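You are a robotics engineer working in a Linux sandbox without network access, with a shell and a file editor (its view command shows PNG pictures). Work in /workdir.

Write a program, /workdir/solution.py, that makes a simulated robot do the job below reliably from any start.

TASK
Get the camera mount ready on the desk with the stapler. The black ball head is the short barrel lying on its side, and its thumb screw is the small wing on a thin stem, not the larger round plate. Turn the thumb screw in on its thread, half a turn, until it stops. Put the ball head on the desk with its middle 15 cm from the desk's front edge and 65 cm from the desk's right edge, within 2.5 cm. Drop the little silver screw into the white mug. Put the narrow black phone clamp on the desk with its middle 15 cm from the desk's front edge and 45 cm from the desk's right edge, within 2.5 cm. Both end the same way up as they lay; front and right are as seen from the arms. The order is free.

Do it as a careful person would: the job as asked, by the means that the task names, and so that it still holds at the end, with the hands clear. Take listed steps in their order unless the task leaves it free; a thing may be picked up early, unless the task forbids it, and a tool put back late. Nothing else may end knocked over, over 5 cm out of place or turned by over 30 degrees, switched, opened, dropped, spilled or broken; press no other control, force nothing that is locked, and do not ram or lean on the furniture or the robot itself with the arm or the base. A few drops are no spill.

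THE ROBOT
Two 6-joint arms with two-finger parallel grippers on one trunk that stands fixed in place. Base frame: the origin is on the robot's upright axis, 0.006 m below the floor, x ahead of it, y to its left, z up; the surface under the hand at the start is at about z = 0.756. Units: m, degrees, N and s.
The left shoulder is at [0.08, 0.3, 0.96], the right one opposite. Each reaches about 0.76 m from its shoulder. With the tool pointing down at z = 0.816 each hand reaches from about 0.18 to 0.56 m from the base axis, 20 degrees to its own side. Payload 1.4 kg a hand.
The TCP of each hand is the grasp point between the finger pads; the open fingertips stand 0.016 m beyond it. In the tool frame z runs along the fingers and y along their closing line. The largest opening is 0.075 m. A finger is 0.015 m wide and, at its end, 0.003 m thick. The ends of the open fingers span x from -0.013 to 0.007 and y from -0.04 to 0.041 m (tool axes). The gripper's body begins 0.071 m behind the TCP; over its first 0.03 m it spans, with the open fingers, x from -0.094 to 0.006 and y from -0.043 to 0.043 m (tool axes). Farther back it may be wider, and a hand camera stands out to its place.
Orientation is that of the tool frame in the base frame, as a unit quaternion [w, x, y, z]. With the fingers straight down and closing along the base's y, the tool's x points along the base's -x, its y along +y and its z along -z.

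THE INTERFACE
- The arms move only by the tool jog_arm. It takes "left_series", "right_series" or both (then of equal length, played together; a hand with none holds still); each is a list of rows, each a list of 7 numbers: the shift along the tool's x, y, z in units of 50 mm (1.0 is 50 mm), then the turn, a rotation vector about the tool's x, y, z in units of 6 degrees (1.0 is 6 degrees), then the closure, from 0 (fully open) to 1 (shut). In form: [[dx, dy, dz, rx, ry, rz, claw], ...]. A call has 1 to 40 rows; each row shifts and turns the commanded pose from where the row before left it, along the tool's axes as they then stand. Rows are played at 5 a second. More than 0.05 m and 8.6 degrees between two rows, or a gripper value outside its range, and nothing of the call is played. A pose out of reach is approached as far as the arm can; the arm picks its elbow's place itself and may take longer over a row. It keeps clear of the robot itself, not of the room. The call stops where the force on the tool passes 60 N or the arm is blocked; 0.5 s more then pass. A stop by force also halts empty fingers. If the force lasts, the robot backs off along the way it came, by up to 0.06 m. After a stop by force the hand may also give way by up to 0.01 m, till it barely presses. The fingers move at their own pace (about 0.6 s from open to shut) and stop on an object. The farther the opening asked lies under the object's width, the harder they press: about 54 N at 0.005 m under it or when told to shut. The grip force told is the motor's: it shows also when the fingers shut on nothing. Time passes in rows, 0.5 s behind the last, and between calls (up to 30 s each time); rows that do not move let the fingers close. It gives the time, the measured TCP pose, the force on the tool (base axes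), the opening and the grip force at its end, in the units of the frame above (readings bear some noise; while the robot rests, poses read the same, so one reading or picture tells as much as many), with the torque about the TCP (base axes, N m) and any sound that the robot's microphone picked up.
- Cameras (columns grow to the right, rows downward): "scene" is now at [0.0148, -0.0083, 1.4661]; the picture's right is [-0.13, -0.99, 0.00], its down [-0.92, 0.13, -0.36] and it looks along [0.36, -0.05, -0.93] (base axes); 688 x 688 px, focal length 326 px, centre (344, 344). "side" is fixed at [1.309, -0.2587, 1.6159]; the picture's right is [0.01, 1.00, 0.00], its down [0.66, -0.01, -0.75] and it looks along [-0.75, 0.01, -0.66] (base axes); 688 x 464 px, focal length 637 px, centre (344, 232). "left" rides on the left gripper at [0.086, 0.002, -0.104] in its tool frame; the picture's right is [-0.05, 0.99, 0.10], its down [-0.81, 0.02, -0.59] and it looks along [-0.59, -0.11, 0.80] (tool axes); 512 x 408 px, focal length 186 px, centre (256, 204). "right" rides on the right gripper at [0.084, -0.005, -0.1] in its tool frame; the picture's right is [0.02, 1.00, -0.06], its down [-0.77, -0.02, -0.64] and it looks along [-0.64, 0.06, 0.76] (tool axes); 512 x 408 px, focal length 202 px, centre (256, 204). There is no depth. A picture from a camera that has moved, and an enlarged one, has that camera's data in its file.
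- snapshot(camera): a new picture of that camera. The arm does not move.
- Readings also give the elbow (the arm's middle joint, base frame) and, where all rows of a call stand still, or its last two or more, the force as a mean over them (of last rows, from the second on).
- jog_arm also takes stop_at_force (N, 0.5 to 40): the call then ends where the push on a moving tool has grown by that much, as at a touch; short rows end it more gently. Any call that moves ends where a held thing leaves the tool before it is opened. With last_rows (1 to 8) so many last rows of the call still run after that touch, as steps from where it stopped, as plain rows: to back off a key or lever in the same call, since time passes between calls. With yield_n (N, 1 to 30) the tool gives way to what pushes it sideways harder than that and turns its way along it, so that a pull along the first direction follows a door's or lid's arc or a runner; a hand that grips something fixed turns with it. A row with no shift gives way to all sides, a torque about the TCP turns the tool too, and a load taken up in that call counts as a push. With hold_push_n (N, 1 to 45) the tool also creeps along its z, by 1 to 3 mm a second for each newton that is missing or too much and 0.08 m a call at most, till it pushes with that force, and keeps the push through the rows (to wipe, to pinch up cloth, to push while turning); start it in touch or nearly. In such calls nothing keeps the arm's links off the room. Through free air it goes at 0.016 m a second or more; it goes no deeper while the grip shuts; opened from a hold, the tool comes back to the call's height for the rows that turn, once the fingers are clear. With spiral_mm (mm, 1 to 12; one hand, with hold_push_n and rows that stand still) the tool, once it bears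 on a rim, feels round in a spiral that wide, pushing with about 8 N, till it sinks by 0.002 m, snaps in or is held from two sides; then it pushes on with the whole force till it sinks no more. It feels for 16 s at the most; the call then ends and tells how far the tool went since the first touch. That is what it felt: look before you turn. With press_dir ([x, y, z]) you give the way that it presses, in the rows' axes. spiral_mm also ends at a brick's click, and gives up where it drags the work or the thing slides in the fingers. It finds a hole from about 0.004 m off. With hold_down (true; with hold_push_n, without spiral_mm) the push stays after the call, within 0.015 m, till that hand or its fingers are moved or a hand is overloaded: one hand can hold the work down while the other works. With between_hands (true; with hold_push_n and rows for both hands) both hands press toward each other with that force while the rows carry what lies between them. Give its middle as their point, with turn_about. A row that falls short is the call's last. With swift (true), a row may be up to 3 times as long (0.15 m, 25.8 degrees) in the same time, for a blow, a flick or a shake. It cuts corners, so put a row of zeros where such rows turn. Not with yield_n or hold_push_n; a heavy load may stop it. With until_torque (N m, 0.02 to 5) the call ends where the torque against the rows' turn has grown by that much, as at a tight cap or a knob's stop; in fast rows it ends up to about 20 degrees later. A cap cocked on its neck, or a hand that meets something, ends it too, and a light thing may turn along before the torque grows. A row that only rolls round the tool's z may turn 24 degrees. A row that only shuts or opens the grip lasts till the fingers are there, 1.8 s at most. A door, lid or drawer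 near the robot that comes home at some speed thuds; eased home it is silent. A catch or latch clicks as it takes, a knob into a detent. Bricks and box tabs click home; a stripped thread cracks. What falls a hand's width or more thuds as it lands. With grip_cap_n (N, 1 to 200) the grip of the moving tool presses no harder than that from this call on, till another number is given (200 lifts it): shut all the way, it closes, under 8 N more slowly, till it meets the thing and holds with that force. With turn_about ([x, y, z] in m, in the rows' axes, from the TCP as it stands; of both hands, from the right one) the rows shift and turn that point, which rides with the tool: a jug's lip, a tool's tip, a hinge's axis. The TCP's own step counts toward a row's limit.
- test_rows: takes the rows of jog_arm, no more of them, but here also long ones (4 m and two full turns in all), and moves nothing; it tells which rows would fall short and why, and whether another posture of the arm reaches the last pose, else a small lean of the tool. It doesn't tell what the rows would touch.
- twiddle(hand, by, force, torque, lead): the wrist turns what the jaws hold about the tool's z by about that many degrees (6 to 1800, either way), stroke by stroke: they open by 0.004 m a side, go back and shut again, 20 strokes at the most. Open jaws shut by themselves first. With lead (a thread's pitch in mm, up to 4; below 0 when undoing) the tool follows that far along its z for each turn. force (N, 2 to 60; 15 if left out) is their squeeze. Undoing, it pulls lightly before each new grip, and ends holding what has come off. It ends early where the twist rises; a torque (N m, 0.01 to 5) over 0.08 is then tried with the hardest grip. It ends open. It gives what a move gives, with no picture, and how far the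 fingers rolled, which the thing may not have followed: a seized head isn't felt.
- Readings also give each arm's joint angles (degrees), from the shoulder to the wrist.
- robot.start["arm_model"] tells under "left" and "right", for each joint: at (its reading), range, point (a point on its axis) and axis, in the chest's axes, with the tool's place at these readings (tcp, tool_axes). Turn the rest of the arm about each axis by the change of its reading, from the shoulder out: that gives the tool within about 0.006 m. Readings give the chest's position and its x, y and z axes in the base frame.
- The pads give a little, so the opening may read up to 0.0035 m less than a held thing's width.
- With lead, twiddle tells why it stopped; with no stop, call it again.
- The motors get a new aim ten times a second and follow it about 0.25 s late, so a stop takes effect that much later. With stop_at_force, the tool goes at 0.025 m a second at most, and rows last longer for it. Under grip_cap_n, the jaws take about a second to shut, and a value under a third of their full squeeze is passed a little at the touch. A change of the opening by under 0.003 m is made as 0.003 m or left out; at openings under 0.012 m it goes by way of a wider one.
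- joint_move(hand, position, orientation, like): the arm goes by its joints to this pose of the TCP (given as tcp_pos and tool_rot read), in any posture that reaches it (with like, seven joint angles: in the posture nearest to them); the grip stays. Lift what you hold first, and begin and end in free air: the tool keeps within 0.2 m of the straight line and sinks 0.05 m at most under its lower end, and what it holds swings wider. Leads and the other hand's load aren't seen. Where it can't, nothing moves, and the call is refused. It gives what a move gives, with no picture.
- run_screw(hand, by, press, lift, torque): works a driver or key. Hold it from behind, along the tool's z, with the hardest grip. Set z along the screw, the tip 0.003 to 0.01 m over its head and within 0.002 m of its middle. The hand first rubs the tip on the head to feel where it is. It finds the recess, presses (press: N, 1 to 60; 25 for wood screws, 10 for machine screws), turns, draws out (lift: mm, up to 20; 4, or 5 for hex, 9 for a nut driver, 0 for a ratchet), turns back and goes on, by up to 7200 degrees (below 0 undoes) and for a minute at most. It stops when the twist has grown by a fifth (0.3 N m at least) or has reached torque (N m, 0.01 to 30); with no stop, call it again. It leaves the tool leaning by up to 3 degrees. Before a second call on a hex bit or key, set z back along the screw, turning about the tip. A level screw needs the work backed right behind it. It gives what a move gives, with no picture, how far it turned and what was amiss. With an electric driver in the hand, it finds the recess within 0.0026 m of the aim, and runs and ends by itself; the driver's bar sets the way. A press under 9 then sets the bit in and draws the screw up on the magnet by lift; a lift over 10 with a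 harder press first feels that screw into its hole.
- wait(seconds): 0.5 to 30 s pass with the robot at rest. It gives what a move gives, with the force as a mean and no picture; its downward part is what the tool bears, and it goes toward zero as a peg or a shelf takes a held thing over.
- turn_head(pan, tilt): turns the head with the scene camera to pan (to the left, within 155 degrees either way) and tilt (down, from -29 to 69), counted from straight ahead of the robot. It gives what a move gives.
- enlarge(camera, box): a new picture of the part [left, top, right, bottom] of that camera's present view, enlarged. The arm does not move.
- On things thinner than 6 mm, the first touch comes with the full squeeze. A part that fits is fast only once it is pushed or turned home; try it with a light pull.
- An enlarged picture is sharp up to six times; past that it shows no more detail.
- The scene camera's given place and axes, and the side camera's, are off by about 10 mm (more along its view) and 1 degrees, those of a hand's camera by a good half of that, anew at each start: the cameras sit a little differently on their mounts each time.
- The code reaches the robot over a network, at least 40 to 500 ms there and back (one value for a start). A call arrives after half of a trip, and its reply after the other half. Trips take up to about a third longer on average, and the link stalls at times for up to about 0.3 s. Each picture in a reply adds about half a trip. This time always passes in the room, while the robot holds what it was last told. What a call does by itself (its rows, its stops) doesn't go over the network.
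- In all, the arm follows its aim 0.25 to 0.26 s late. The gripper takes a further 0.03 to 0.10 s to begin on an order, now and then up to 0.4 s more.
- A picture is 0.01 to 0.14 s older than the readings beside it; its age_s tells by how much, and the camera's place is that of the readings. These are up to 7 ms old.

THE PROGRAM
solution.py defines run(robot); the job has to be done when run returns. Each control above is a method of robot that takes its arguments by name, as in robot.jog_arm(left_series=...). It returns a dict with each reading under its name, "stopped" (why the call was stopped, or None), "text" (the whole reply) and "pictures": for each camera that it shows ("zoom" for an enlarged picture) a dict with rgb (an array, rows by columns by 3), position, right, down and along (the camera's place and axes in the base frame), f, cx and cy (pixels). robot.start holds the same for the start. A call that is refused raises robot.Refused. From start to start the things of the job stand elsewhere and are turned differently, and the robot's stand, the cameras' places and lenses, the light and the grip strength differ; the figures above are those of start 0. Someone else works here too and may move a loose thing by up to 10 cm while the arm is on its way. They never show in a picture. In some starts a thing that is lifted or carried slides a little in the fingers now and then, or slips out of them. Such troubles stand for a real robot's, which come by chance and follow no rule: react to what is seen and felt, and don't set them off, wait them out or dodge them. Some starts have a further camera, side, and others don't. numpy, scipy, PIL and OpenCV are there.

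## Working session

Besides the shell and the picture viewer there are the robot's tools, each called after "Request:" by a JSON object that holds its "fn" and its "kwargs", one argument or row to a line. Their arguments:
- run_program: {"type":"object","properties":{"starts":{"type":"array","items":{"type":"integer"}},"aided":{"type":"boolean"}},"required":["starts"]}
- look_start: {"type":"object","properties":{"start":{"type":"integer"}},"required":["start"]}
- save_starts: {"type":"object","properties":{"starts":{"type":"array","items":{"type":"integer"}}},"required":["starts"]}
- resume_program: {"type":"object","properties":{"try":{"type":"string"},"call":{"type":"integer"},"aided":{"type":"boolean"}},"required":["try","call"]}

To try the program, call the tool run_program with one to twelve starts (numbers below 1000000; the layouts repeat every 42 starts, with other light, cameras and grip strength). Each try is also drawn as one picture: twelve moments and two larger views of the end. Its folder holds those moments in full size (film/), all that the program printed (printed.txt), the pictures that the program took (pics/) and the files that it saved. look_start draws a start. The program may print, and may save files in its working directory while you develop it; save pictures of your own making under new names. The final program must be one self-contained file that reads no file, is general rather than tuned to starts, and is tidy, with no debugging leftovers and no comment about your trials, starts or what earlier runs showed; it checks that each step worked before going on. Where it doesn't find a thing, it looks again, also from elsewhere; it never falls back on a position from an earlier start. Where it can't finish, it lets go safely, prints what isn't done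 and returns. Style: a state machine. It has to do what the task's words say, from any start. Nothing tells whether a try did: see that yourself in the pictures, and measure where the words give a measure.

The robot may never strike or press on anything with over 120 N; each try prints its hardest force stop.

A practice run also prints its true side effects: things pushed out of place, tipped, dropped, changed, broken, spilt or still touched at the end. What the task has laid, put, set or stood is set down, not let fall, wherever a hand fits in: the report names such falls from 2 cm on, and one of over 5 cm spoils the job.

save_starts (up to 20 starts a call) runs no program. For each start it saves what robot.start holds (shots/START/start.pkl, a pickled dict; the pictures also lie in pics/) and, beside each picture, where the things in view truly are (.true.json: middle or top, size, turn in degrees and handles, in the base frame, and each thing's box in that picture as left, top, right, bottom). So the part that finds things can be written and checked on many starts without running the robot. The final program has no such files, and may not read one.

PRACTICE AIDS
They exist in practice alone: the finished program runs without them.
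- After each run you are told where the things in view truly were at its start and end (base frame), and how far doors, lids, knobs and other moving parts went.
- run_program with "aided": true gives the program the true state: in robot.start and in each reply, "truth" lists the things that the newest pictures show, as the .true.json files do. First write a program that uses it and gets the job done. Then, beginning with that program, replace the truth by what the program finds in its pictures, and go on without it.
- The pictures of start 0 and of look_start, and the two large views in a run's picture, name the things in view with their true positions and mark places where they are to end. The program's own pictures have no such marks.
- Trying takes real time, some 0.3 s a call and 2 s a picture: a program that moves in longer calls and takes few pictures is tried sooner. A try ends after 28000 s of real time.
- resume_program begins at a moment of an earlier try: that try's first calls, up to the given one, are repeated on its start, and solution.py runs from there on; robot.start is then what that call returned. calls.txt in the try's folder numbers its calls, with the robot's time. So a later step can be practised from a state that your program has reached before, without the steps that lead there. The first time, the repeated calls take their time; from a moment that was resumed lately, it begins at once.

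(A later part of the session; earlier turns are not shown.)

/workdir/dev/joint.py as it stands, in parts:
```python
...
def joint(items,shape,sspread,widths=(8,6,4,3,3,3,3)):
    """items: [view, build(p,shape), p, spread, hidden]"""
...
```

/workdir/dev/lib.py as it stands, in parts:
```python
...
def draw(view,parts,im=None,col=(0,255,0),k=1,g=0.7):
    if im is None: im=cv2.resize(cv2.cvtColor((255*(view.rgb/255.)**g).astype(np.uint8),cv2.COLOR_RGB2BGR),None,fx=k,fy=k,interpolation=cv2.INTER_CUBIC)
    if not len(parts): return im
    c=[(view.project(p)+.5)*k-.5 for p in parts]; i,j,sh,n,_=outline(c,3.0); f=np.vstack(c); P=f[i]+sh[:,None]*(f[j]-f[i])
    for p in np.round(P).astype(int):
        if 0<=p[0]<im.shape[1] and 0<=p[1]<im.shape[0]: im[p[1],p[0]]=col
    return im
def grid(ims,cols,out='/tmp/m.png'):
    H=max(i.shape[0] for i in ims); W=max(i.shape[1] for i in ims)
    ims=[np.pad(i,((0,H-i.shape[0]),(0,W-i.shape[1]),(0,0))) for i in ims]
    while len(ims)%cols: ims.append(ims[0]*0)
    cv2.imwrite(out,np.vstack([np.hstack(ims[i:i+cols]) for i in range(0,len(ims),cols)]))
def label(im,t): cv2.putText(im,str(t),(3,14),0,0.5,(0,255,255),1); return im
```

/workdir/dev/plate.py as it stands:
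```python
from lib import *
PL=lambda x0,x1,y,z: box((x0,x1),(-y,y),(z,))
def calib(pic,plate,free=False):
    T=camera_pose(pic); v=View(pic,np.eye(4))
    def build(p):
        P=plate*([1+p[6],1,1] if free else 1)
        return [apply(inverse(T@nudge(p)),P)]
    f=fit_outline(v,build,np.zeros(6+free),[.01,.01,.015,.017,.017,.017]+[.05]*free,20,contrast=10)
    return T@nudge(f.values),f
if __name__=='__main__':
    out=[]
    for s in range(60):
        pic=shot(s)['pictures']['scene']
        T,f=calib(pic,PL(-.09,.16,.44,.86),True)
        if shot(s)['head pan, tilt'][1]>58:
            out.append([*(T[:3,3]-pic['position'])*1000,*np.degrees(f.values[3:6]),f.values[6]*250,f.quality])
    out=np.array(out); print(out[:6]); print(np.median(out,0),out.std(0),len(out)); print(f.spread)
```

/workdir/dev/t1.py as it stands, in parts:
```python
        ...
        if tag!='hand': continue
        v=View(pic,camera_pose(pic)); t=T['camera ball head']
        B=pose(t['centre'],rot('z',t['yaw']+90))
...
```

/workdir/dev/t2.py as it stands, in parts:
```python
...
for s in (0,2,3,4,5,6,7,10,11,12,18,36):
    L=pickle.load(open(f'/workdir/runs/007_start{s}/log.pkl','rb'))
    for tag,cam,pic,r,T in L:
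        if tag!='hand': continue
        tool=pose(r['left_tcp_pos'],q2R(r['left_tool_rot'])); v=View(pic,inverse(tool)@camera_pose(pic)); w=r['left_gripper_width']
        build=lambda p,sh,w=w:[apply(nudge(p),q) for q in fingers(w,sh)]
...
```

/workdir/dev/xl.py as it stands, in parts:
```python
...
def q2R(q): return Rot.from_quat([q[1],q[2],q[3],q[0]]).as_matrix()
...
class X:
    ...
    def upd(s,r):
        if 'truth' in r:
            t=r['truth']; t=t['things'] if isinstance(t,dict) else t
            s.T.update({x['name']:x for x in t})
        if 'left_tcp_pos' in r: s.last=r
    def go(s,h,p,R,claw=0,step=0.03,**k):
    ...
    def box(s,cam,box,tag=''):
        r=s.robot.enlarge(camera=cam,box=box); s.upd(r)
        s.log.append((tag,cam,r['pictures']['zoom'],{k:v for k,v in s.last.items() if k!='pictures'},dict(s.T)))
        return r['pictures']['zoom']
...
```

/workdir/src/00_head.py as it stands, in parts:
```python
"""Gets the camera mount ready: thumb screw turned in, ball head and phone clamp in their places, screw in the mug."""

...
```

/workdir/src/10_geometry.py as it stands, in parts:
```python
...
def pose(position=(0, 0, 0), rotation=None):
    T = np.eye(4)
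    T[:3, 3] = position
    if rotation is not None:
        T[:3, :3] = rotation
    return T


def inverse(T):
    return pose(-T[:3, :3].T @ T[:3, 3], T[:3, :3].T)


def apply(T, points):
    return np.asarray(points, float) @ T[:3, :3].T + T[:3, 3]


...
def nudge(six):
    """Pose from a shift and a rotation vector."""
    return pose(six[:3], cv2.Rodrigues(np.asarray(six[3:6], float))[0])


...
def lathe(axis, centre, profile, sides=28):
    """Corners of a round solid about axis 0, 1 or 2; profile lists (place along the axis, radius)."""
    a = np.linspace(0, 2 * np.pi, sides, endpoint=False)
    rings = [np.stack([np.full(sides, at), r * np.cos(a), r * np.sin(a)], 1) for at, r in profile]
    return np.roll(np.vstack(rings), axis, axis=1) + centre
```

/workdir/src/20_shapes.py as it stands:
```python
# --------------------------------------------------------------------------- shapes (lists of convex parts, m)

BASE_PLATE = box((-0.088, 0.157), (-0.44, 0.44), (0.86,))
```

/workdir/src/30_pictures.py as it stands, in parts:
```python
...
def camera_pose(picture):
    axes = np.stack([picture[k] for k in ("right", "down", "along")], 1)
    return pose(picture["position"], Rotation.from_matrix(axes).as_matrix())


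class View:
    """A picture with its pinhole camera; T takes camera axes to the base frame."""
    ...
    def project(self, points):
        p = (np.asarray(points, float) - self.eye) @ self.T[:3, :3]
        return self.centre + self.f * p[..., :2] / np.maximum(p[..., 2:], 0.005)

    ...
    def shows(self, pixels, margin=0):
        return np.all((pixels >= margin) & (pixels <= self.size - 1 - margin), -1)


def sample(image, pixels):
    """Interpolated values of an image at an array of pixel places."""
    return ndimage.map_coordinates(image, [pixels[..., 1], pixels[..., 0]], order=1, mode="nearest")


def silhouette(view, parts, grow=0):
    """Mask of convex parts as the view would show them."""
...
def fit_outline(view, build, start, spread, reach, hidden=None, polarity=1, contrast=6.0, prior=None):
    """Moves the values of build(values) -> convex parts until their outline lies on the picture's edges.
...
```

View /tmp/m.png

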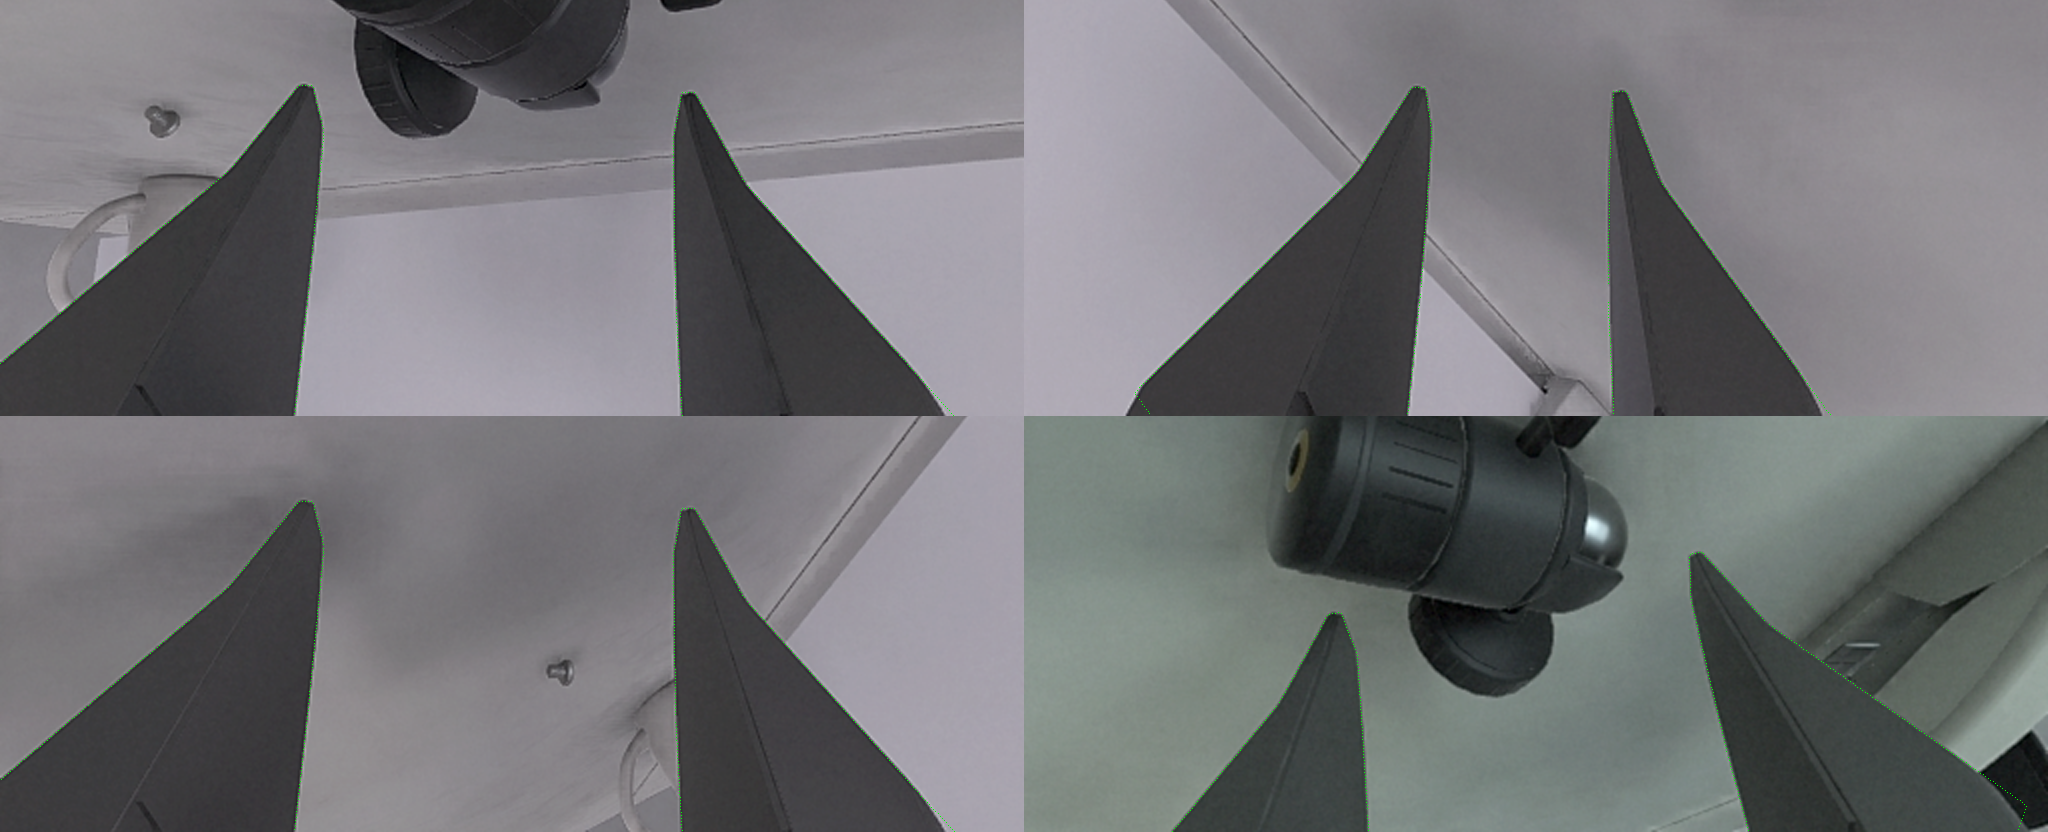

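```bash
cd /workdir/dev; cat >> ../src/20_shapes.py <<'EOF'
TIP = 0.016
FINGER = [np.vstack([box((-0.0064, 0.005), (0.0005, 0.003), (TIP,)), box((-0.0074, 0.006), (0.0005, 0.003), (0.015,)),
                     box((-0.0274, 0.006), (0.0005, 0.0077), (-0.0116,))]),
          np.vstack([box((-0.0274, 0.006), (0.0005, 0.0077), (-0.0116,)),
                     box((-0.066, 0.006), (0.0035, 0.0261), (-0.056,))])]


def fingers(opening):
    return [(part + [0, opening / 2, 0]) * [1, side, 1] for side in (1, -1) for part in FINGER]


EOF
cat > t3.py <<'EOF'
from joint import *
from xl import q2R
from plate import calib
S=(0,2,3,4,5,6,7,10,11,12,18,36)
bn='r0 s1 r1 s2 r2 s3 r3 s4 r4 rb sc wc hc sp t0 t1 t2 rp rs sw w0 w1 ww wh rws'.split()
b0=np.array([15.5,-29,17.3,-24,16.8,11,16.3,16,14,10.5,31.5,4,11,23,-22,-28,-36,16,3,2,25,35,2.7,9,2.5])
def head(s,plate=0):
    r0,s1,r1,s2,r2,s3,r3,s4,r4,rb,sc,wc,hc,sp,t0,t1,t2,rp,rs,sw,w0,w1,ww,wh,rws=s/1000
    a=np.radians(np.arange(-80,81,20))
    P=pose((sp,0,0),rot('z',plate)); e=.001
    return [lathe(0,(0,0,0),[(-.0315,r0),(s1,r1),(s2,r1)]),lathe(0,(0,0,0),[(s2,r2),(s3,r3),(s4,r4)]),
      lathe(0,(sp,0,0),zip(rb*np.sin(a),rb*np.cos(a))),
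      np.vstack([box((s4,),(-.008,.008),(-.011,.011)),box((s4,),(0,),(-r4,r4)),box((sc,),(-wc,wc),(-hc,hc))]),
      apply(P,lathe(1,(0,0,0),[(0,rs),(t1,rs)],12)),apply(P,lathe(1,(0,0,0),[(t0,.005),(t1,rp),(t2,rp)])),
      lathe(1,(sw,0,0),[(0.01,rws),(w0+.001,rws)],12),
      np.vstack([box((sw-ww+e*(k!=0),sw+ww-e*(k!=0)),(w0+e*(k!=1),w1-e*(k!=1)),(-wh+e*(k!=2),wh-e*(k!=2))) for k in range(3)])]
cn='x1 hb wb a0 ha wa j0 hj wj'.split()
c0=np.array([47,10,17,-20,27,17,37,23,17.])
def clamp(s):
    x1,hb,wb,a0,ha,wa,j0,hj,wj=s/1000
    return [box((-.0295,x1),(-wb,wb),(0,hb)),box((-.0295,a0),(-wa,wa),(0,ha)),box((j0,x1),(-wj,wj),(0,hj))]
if __name__=='__main__':
  items=[]; citems=[]; meta=[]
  for s in S:
    L=pickle.load(open(f'/workdir/runs/007_start{s}/log.pkl','rb'))
    for tag,cam,pic,r,T in L:
        if tag=='scene0_62': Tc,_=calib(pic,BASE_PLATE*[.982,1,1])
        if tag not in('hand','camera ball head','phone clamp'): continue
        hid=None
        if tag=='hand':
            tool=pose(r['left_tcp_pos'],q2R(r['left_tool_rot'])); v=View(pic,inverse(tool)@camera_pose(pic)); w=r['left_gripper_width']
            f=fit_outline(v,lambda p:[apply(nudge(p),q) for q in fingers(w)],np.zeros(6),[.005]*3+[.01]*3,30)
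            v=View(pic,tool@inverse(nudge(f.values))@v.T); hid=silhouette(v,[apply(tool,q) for q in fingers(w)],5)
        else: v=View(pic,Tc)
        t=T['phone clamp' if tag=='phone clamp' else 'camera ball head']
        sp=np.array([.008]*3+[.07]*3 if tag=='hand' else [.005]*3+[.01]*3)
        if tag=='phone clamp':
            if s in(5,10): continue
            B=pose([*t['centre'][:2],t['foot_top_z'][0]],rot('z',t['yaw']+90))
            build=lambda p,sh,B=B:[apply(B@nudge(p),q) for q in clamp(sh)]
            f=fit_outline(v,lambda p:build(p,c0),np.zeros(6),sp,25,hid); citems.append([v,build,f.values,sp,hid]); continue
        B=pose(t['centre'],rot('z',t['yaw']+90)); pl=T['ball head camera plate']['now']
        if not v.shows(v.project(B[:3,3]),60) or s==36 and tag=='hand': continue
        build=lambda p,sh,B=B,pl=pl:[apply(B@nudge(p),q) for q in head(sh,pl)]
        f=fit_outline(v,lambda p:build(p,b0),np.zeros(6),sp,30,hid)
        if f.quality>.3: items.append([v,build,f.values,sp,hid]); meta.append((s,tag))
  sp=np.ones(len(b0))*2; sp[bn.index('sp')]=.1
  sh,e=joint(items,b0,sp); print(dict(zip(bn,np.round(sh,1).tolist())))
  ch,e=joint(citems,c0,np.ones(len(c0))*2); print(dict(zip(cn,np.round(ch,1).tolist())))
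  for m,i in zip(meta,items): print(m,(i[2]*[1e3,1e3,1e3,57,57,57]).round(1))
  def crop(i,sh,k):
      im=draw(i[0],i[1](i[2],sh),k=k); u=(i[0].project(np.vstack(i[1](i[2],sh)).mean(0))*k).astype(int)
      return np.pad(im,((250,250),(250,250),(0,0)))[u[1]:u[1]+500,u[0]:u[0]+500]
  grid([crop(i,sh,2) for i in items[1::5]][:6]+[crop(i,ch,3) for i in citems[:3]],3)
EOF
python3 t3.py
```

```text
Traceback (most recent call last):
  File "/workdir/dev/t3.py", line 42, in <module>
    B=pose(t['centre'],rot('z',t['yaw']+90)); pl=T['ball head camera plate']['now']
                                                 ~^^^^^^^^^^^^^^^^^^^^^^^^^^
KeyError: 'ball head camera plate'
```

View /tmp/m.png

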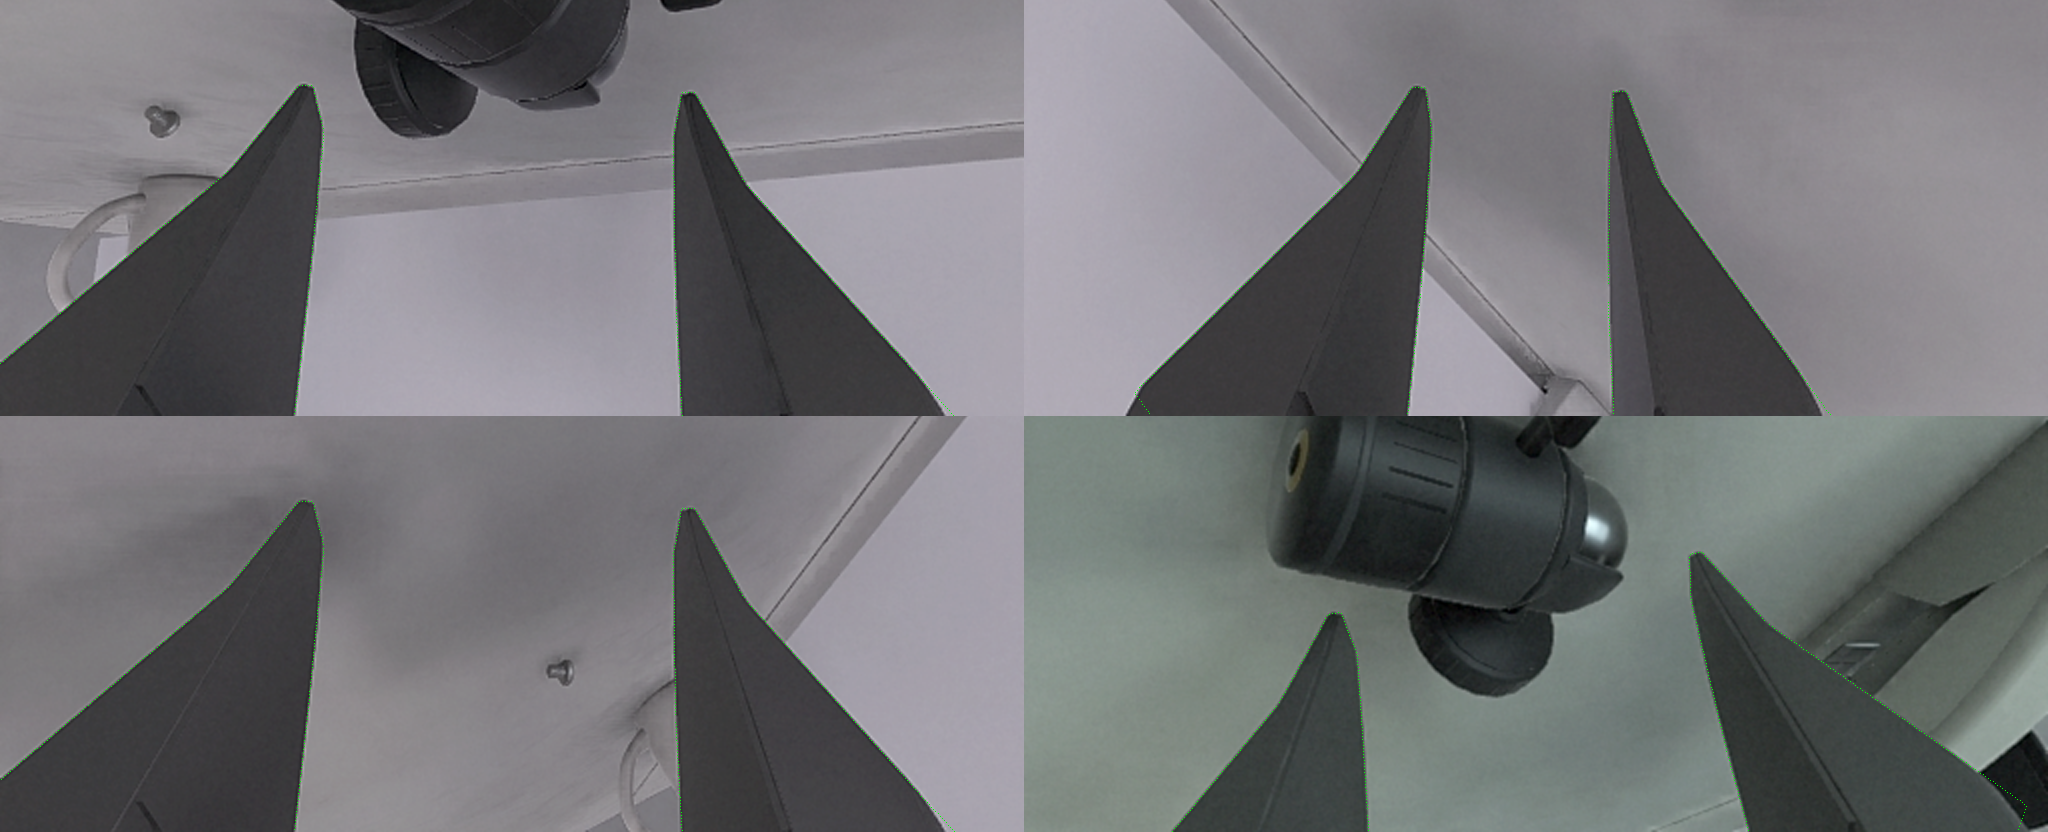

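```bash
cd /workdir/dev; sed -i "s/pl=T\['ball head camera plate'\]\['now'\]/pl=T.get('ball head camera plate',{'now':0})['now']/; s/BASE_PLATE\*\[.982,1,1\]/BASE_PLATE/" t3.py; sed -i 's/(-0.088, 0.157)/(-0.0884, 0.1571)/' ../src/20_shapes.py; time python3 t3.py
```

```text
inl [0.75 0.78 0.74 0.9  0.83 0.81 0.8  0.82 0.82 0.85 0.71 0.71 0.85 0.79 0.84 0.72 0.91 0.82 0.7  0.86 0.76 0.81 0.68 0.79 0.82 0.79 0.87 0.97 0.7  0.95 0.93 0.95 0.91
 0.82 0.74 0.85 0.88]
{'r0': 17.5, 's1': -29.4, 'r1': 17.6, 's2': -24.0, 'r2': 17.5, 's3': 11.5, 'r3': 17.3, 's4': 17.5, 'r4': 14.3, 'rb': 12.3, 'sc': 31.1, 'wc': 4.5, 'hc': 12.9, 'sp': 23.4, 't0': -25.0, 't1': -30.7, 't2': -39.8, 'rp': 17.4, 'rs': 3.9, 'sw': 2.4, 'w0': 25.7, 'w1': 34.6, 'ww': 2.3, 'wh': 8.2, 'rws': 2.4}
inl [0.92 0.98 0.9  0.88 0.88 0.92 0.92 0.88 0.97 0.88]
{'x1': 45.1, 'hb': 8.1, 'wb': 17.0, 'a0': -18.8, 'ha': 25.3, 'wa': 17.1, 'j0': 36.6, 'hj': 25.7, 'wj': 16.8}
(0, 'camera ball head') [-5.4  2.7  8.3  0.1 -0.   0.1]
(0, 'hand') [ 2.8  2.2 -0.8  1.5  1.1 -0.2]
(0, 'hand') [ 1.9  2.9 -1.7 -2.1  1.7 -0.5]
(0, 'hand') [ 0.8  1.5  0.1  2.2  0.9 -1. ]
(2, 'camera ball head') [-2.9  1.5  5.2 -0.4 -0.1 -0.2]
(2, 'hand') [ 1.7 -6.8 -1.2 -1.  -2.6 -1.1]
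(2, 'hand') [ 0.9 -3.3  0.8 -4.  -6.1 -2.4]
(2, 'hand') [ -0.  -11.    2.1   0.9  -2.   -0.9]
(3, 'camera ball head') [-2.7  0.8  4.2 -0.5 -0.  -0. ]
(3, 'hand') [23.9 -3.1  3.9 -1.3 -3.5  2.5]
(3, 'hand') [ 5.7 -9.1  6.5 -1.6 -3.6  0.6]
(4, 'camera ball head') [-4.1  1.7  5.3 -0.  -0.2  0.5]
(4, 'hand') [ 3.3  9.1  1.8  4.1  2.3 -0.3]
(4, 'hand') [ 0.7  8.7  1.6  1.   2.6 -1.4]
(4, 'hand') [ 0.5  8.  -1.5  3.2  4.1 -2.1]
(5, 'camera ball head') [-1.6  0.4  5.7 -0.6  0.   0. ]
(5, 'hand') [ 3.4  6.4 -0.8  1.3  1.8  2.4]
(6, 'camera ball head') [-2.3  0.6  4.9  0.  -0.3 -0. ]
(6, 'hand') [-1.8 -5.4  2.6 -2.8  1.9  3. ]
(6, 'hand') [-2.3 -4.2  8.4 -1.2  3.2  3.2]
(6, 'hand') [-8.7 -0.4 -1.  -1.4  3.6  2.4]
(7, 'camera ball head') [-4.9  0.   5.1 -0.6  0.1 -0.2]
(7, 'hand') [ 2.6 -2.4  0.3  0.2 -0.6  0.5]
(7, 'hand') [ 1.5 -1.4  0.5 -3.5 -2.2 -1.1]
(7, 'hand') [ 1.9 -4.9  3.2  2.5 -1.2  0.2]
(10, 'camera ball head') [ 0.9  1.   6.5 -0.4 -0.1  0. ]
(10, 'hand') [ 8.2 -7.  13.9 -2.3 -3.  -0.5]
(10, 'hand') [  6.3 -13.9  12.1  -1.3  -2.1   0.5]
(11, 'camera ball head') [-1.7 -0.6  4.3 -0.1 -0.1  0.1]
(11, 'hand') [ 5.3 -6.9  1.2 -0.1 -1.   1.9]
(11, 'hand') [ 6.7 -2.2  3.5 -1.  -1.   1.3]
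(11, 'hand') [ 3.4 -5.3  2.3  0.  -0.7  1.9]
(12, 'camera ball head') [-2.9  0.3  3.3 -0.3 -0.  -0.5]
(18, 'camera ball head') [-3.3  0.6  6.3 -0.  -0.3  0.3]
(18, 'hand') [-4.6 -7.7  5.3 -4.7  0.2  0.1]
(18, 'hand') [-10.1 -12.6  -2.7  -2.2   2.4  -0.2]
(36, 'camera ball head') [-2.9  5.5  5.  -0.4 -0.  -0.3]
real	0m9.510s
user	0m9.301s
sys	0m0.168s
```

View /tmp/m.png

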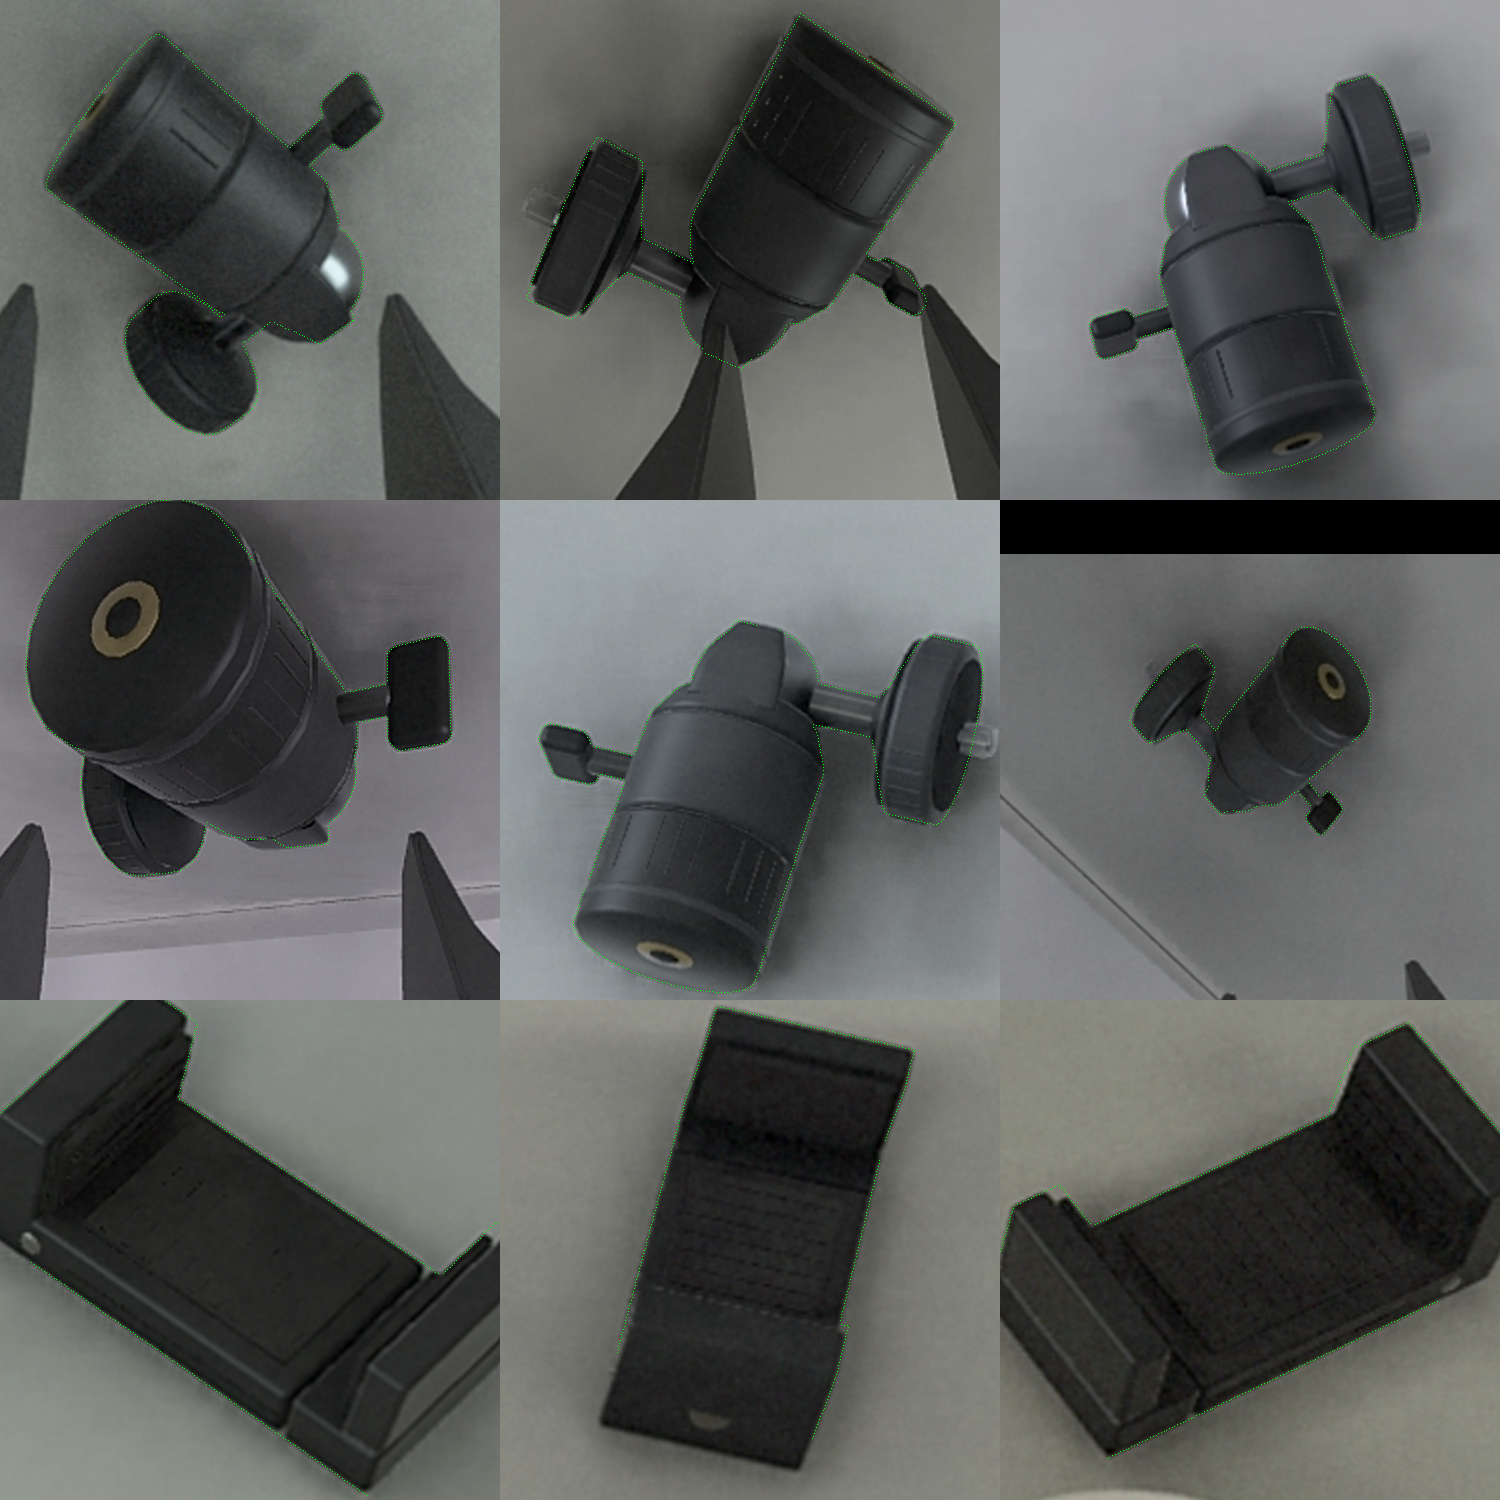

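```bash
cd /workdir/dev; cat > t4.py <<'EOF'
from lib import *
from plate import calib
S=(0,2,3,4,5,6,7,10,11,12,18,36)
ims=[]
for s in S:
    L=pickle.load(open(f'/workdir/runs/007_start{s}/log.pkl','rb')); o=f'{s} '
    for tag,cam,pic,r,T in L[:3]:
        Tc,f=calib(pic,BASE_PLATE); o+=str((f.values*[1e3,1e3,1e3,57,57,57]).round(1))
    print(o)
    v=View(pic,Tc); t=T['front right desk']; D=pose(t['top'],rot('z',t['yaw']+90))
    X,Y=np.meshgrid(np.arange(.6,-.4,-.0025),np.arange(.8,-.8,-.0025),indexing='ij')
    px=v.project(apply(D,np.stack([X,Y,0*X],-1))); g=sample(v.grey,px)*v.shows(px)
    m=np.median(g[150:330,100:540]); im=cv2.cvtColor(np.clip((g-m)*2.5+150,0,255).astype(np.uint8),cv2.COLOR_GRAY2BGR)
    for a in (-.3,.3):
        for b in (-.6,.6): cv2.circle(im,(int((.8-b)/.0025),int((.6-a)/.0025)),7,(0,0,255))
    ims.append(label(im,s))
grid(ims,3)
EOF
python3 t4.py
```

```text
0 [ 2.5 -2.5  1.2  0.1 -0.5 -0.2][-0.1  1.4  0.9  0.2 -0.7 -0.1][ 0.2 -0.2  0.7  0.2 -0.7 -0.1]
2 [ 4.3 -2.3 -7.1 -0.1 -0.4 -0.2][ 3.5  2.6 -7.7  0.  -0.6 -0.1][ 3.2  0.9 -7.9  0.  -0.6 -0.1]
3 [  4.5  -3.1 -34.7  -0.5  -0.    0.3][  0.8   2.6 -35.3  -0.4  -0.2   0.5][  0.8   0.6 -35.7  -0.4  -0.2   0.4]
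4 [ -2.4  -1.9 -12.4  -0.3  -0.3   0.5][ -7.9   1.  -11.8  -0.4  -0.3   0.4][ -8.4  -1.  -12.4  -0.4  -0.3   0.4]
5 [  6.2  -2.  -20.3  -0.4   0.7   0. ][  0.6   0.7 -20.5  -0.6   0.7   0. ][  0.1  -1.  -21.   -0.6   0.8   0. ]
6 [ -3.   -1.6 -12.2  -0.   -0.7  -0.1][ -5.9   2.  -12.7  -0.   -0.8  -0.1][ -5.5   0.5 -12.8   0.   -0.8  -0.1]
7 [  4.9  -2.9 -20.1  -0.1   0.    0.1][  5.1   1.6 -21.5  -0.1  -0.3   0.3][  5.8  -0.6 -21.5  -0.2  -0.4   0.3]
10 [ 9.  -0.6 -8.7 -0.8  0.3  0.4][ 4.8  2.6 -8.  -0.8  0.3  0.4][ 4.9  0.7 -8.5 -0.8  0.3  0.4]
11 [ 6.5 -2.9 -9.9 -0.2 -0.3 -0.2][  3.3   2.1 -10.7  -0.2  -0.4  -0.1][  3.7   0.4 -11.1  -0.1  -0.5  -0.1]
12 [-5.5  0.9 -9.1  0.5  0.8  0.3][-10.5   1.1  -8.5   0.2   0.9   0.3][-11.4  -0.4  -8.5   0.3   0.9   0.3]
18 [ 1.5  0.3  5.7 -0.2  0.4  0.3][-3.4  2.1  6.5 -0.3  0.4  0.2][-3.4  0.1  6.2 -0.3  0.4  0.2]
36 [ -4.4   3.2 -12.2   0.1   0.4   0. ][ -9.5   4.1 -12.2  -0.1   0.4   0. ][ -8.4   2.7 -12.2  -0.1   0.4   0.1]
```

View /tmp/m.png

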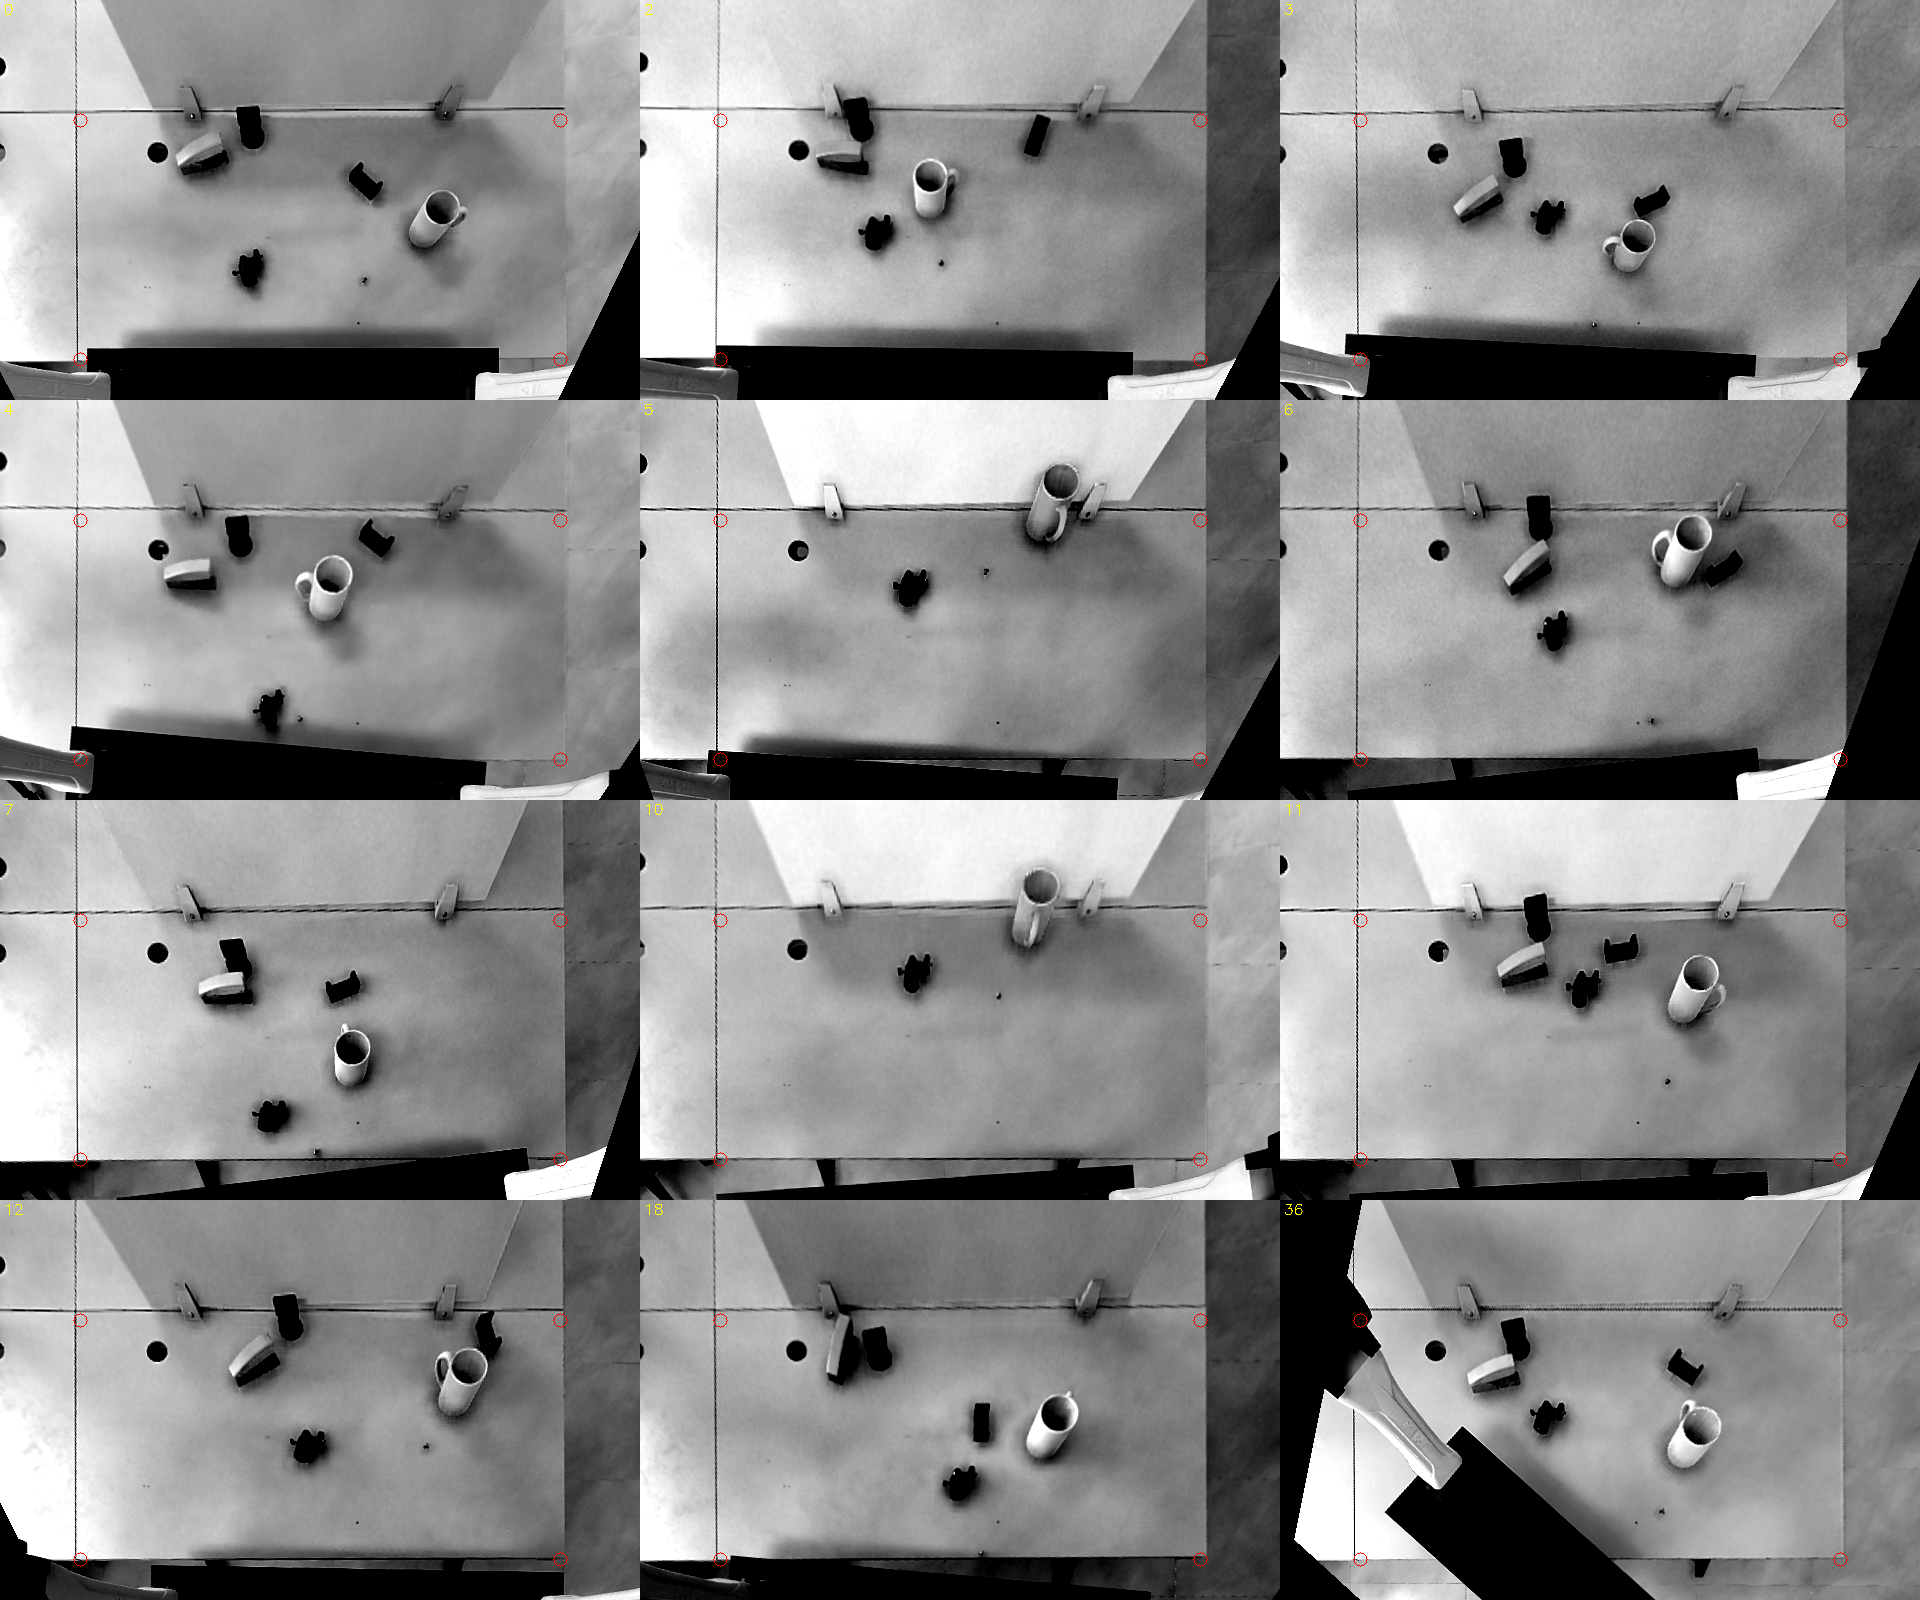

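```bash
cd /workdir/dev; cat > t5.py <<'EOF'
from t3 import *
from scipy.optimize import least_squares
bs=np.array(list({'r0': 17.5, 's1': -29.4, 'r1': 17.6, 's2': -24.0, 'r2': 17.5, 's3': 11.5, 'r3': 17.3, 's4': 17.5, 'r4': 14.3, 'rb': 12.3, 'sc': 31.1, 'wc': 4.5, 'hc': 12.9, 'sp': 23.4, 't0': -25.0, 't1': -30.7, 't2': -39.8, 'rp': 17.4, 'rs': 3.9, 'sw': 2.4, 'w0': 25.7, 'w1': 34.6, 'ww': 2.3, 'wh': 8.2, 'rws': 2.4}.values()))
cs=np.array([45.1,8.1,17,-18.8,25.3,17.1,36.6,25.7,16.8])
rows=[]; mounts=[]
for s in S:
    L=pickle.load(open(f'/workdir/runs/007_start{s}/log.pkl','rb')); m=[]
    for tag,cam,pic,r,T in L:
        if tag.startswith('scene'): Tc,_=calib(pic,BASE_PLATE); m.append((camera_pose(pic),Tc))
        if tag not in('camera ball head','phone clamp') or (tag=='phone clamp' and s in(5,10)): continue
        v=View(pic,Tc); t=T[tag]
        B=pose([*t['centre'][:2],t['foot_top_z'][0]+(.0174 if tag[0]=='c' else 0)],rot('z',t['yaw']+90)); P=head(bs) if tag[0]=='c' else clamp(cs)
        f=fit_outline(v,lambda p:[apply(pose((p[0],p[1],0))@B@pose((0,0,0),rot('z',p[2])),q*(1+p[3])) for q in P],np.zeros(4),[.01,.01,3,.03],25)
        rows.append((tag[0]=='c',B[:3,3],v.eye,f.values))
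    mounts.append(m)
def res(d):
    o=[]
    for isb,p,e,val in rows:
        ray=p+[val[0],val[1],0]-e; e2=e+d; q=e2+ray*(p[2]-e2[2])/ray[2]; o+=list((q-p)[:2]*1000)
    return np.array(o)
r=least_squares(res,np.zeros(3),loss='soft_l1'); print(r.x, r.fun.reshape(-1,2).round(1).T)
print('scale ball',[round(v[3][3],3) for v in rows if v[0]],'clamp',np.round([v[3][3] for v in rows if not v[0]],3))
def res2(d):
    o=[]
    for m in mounts:
        x=np.array([G[:3,:3].T@(T[:3,3]+d-G[:3,3]) for G,T in m]); o+=list((x-x.mean(0)).ravel()*1000)
    return np.array(o)
r=least_squares(res2,np.zeros(3)); print(r.x,r.fun.std())
EOF
python3 t5.py
```

```text
[ 0.0073 -0.0003 -0.012 ] [[-0.6 -0.7 -0.   1.9 -0.  -0.6  0.5  2.9  0.2  0.5  0.4 -0.7 -1.9  2.9 -0.6 -0.3 -0.6 -0.7  1.3 -0.  -0.4  0.4]
 [ 0.  -1.4 -0.2 -1.3  0.5  0.5 -0.2  0.6 -0.3  0.3 -0.4 -0.3  1.1  0.5  0.1  0.7 -0.7  0.4  0.2 -0.   0.1 -1.4]]
scale ball [np.float64(0.014), np.float64(0.009), np.float64(0.009), np.float64(0.012), np.float64(0.01), np.float64(0.01), np.float64(0.009), np.float64(0.013), np.float64(0.01), np.float64(0.007), np.float64(0.013), np.float64(0.01)] clamp [ 0.002  0.006  0.001  0.005  0.002 -0.001  0.001  0.001  0.005  0.002]
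[ 0.0063 -0.0001 -0.0128] 0.7110488176053478
```

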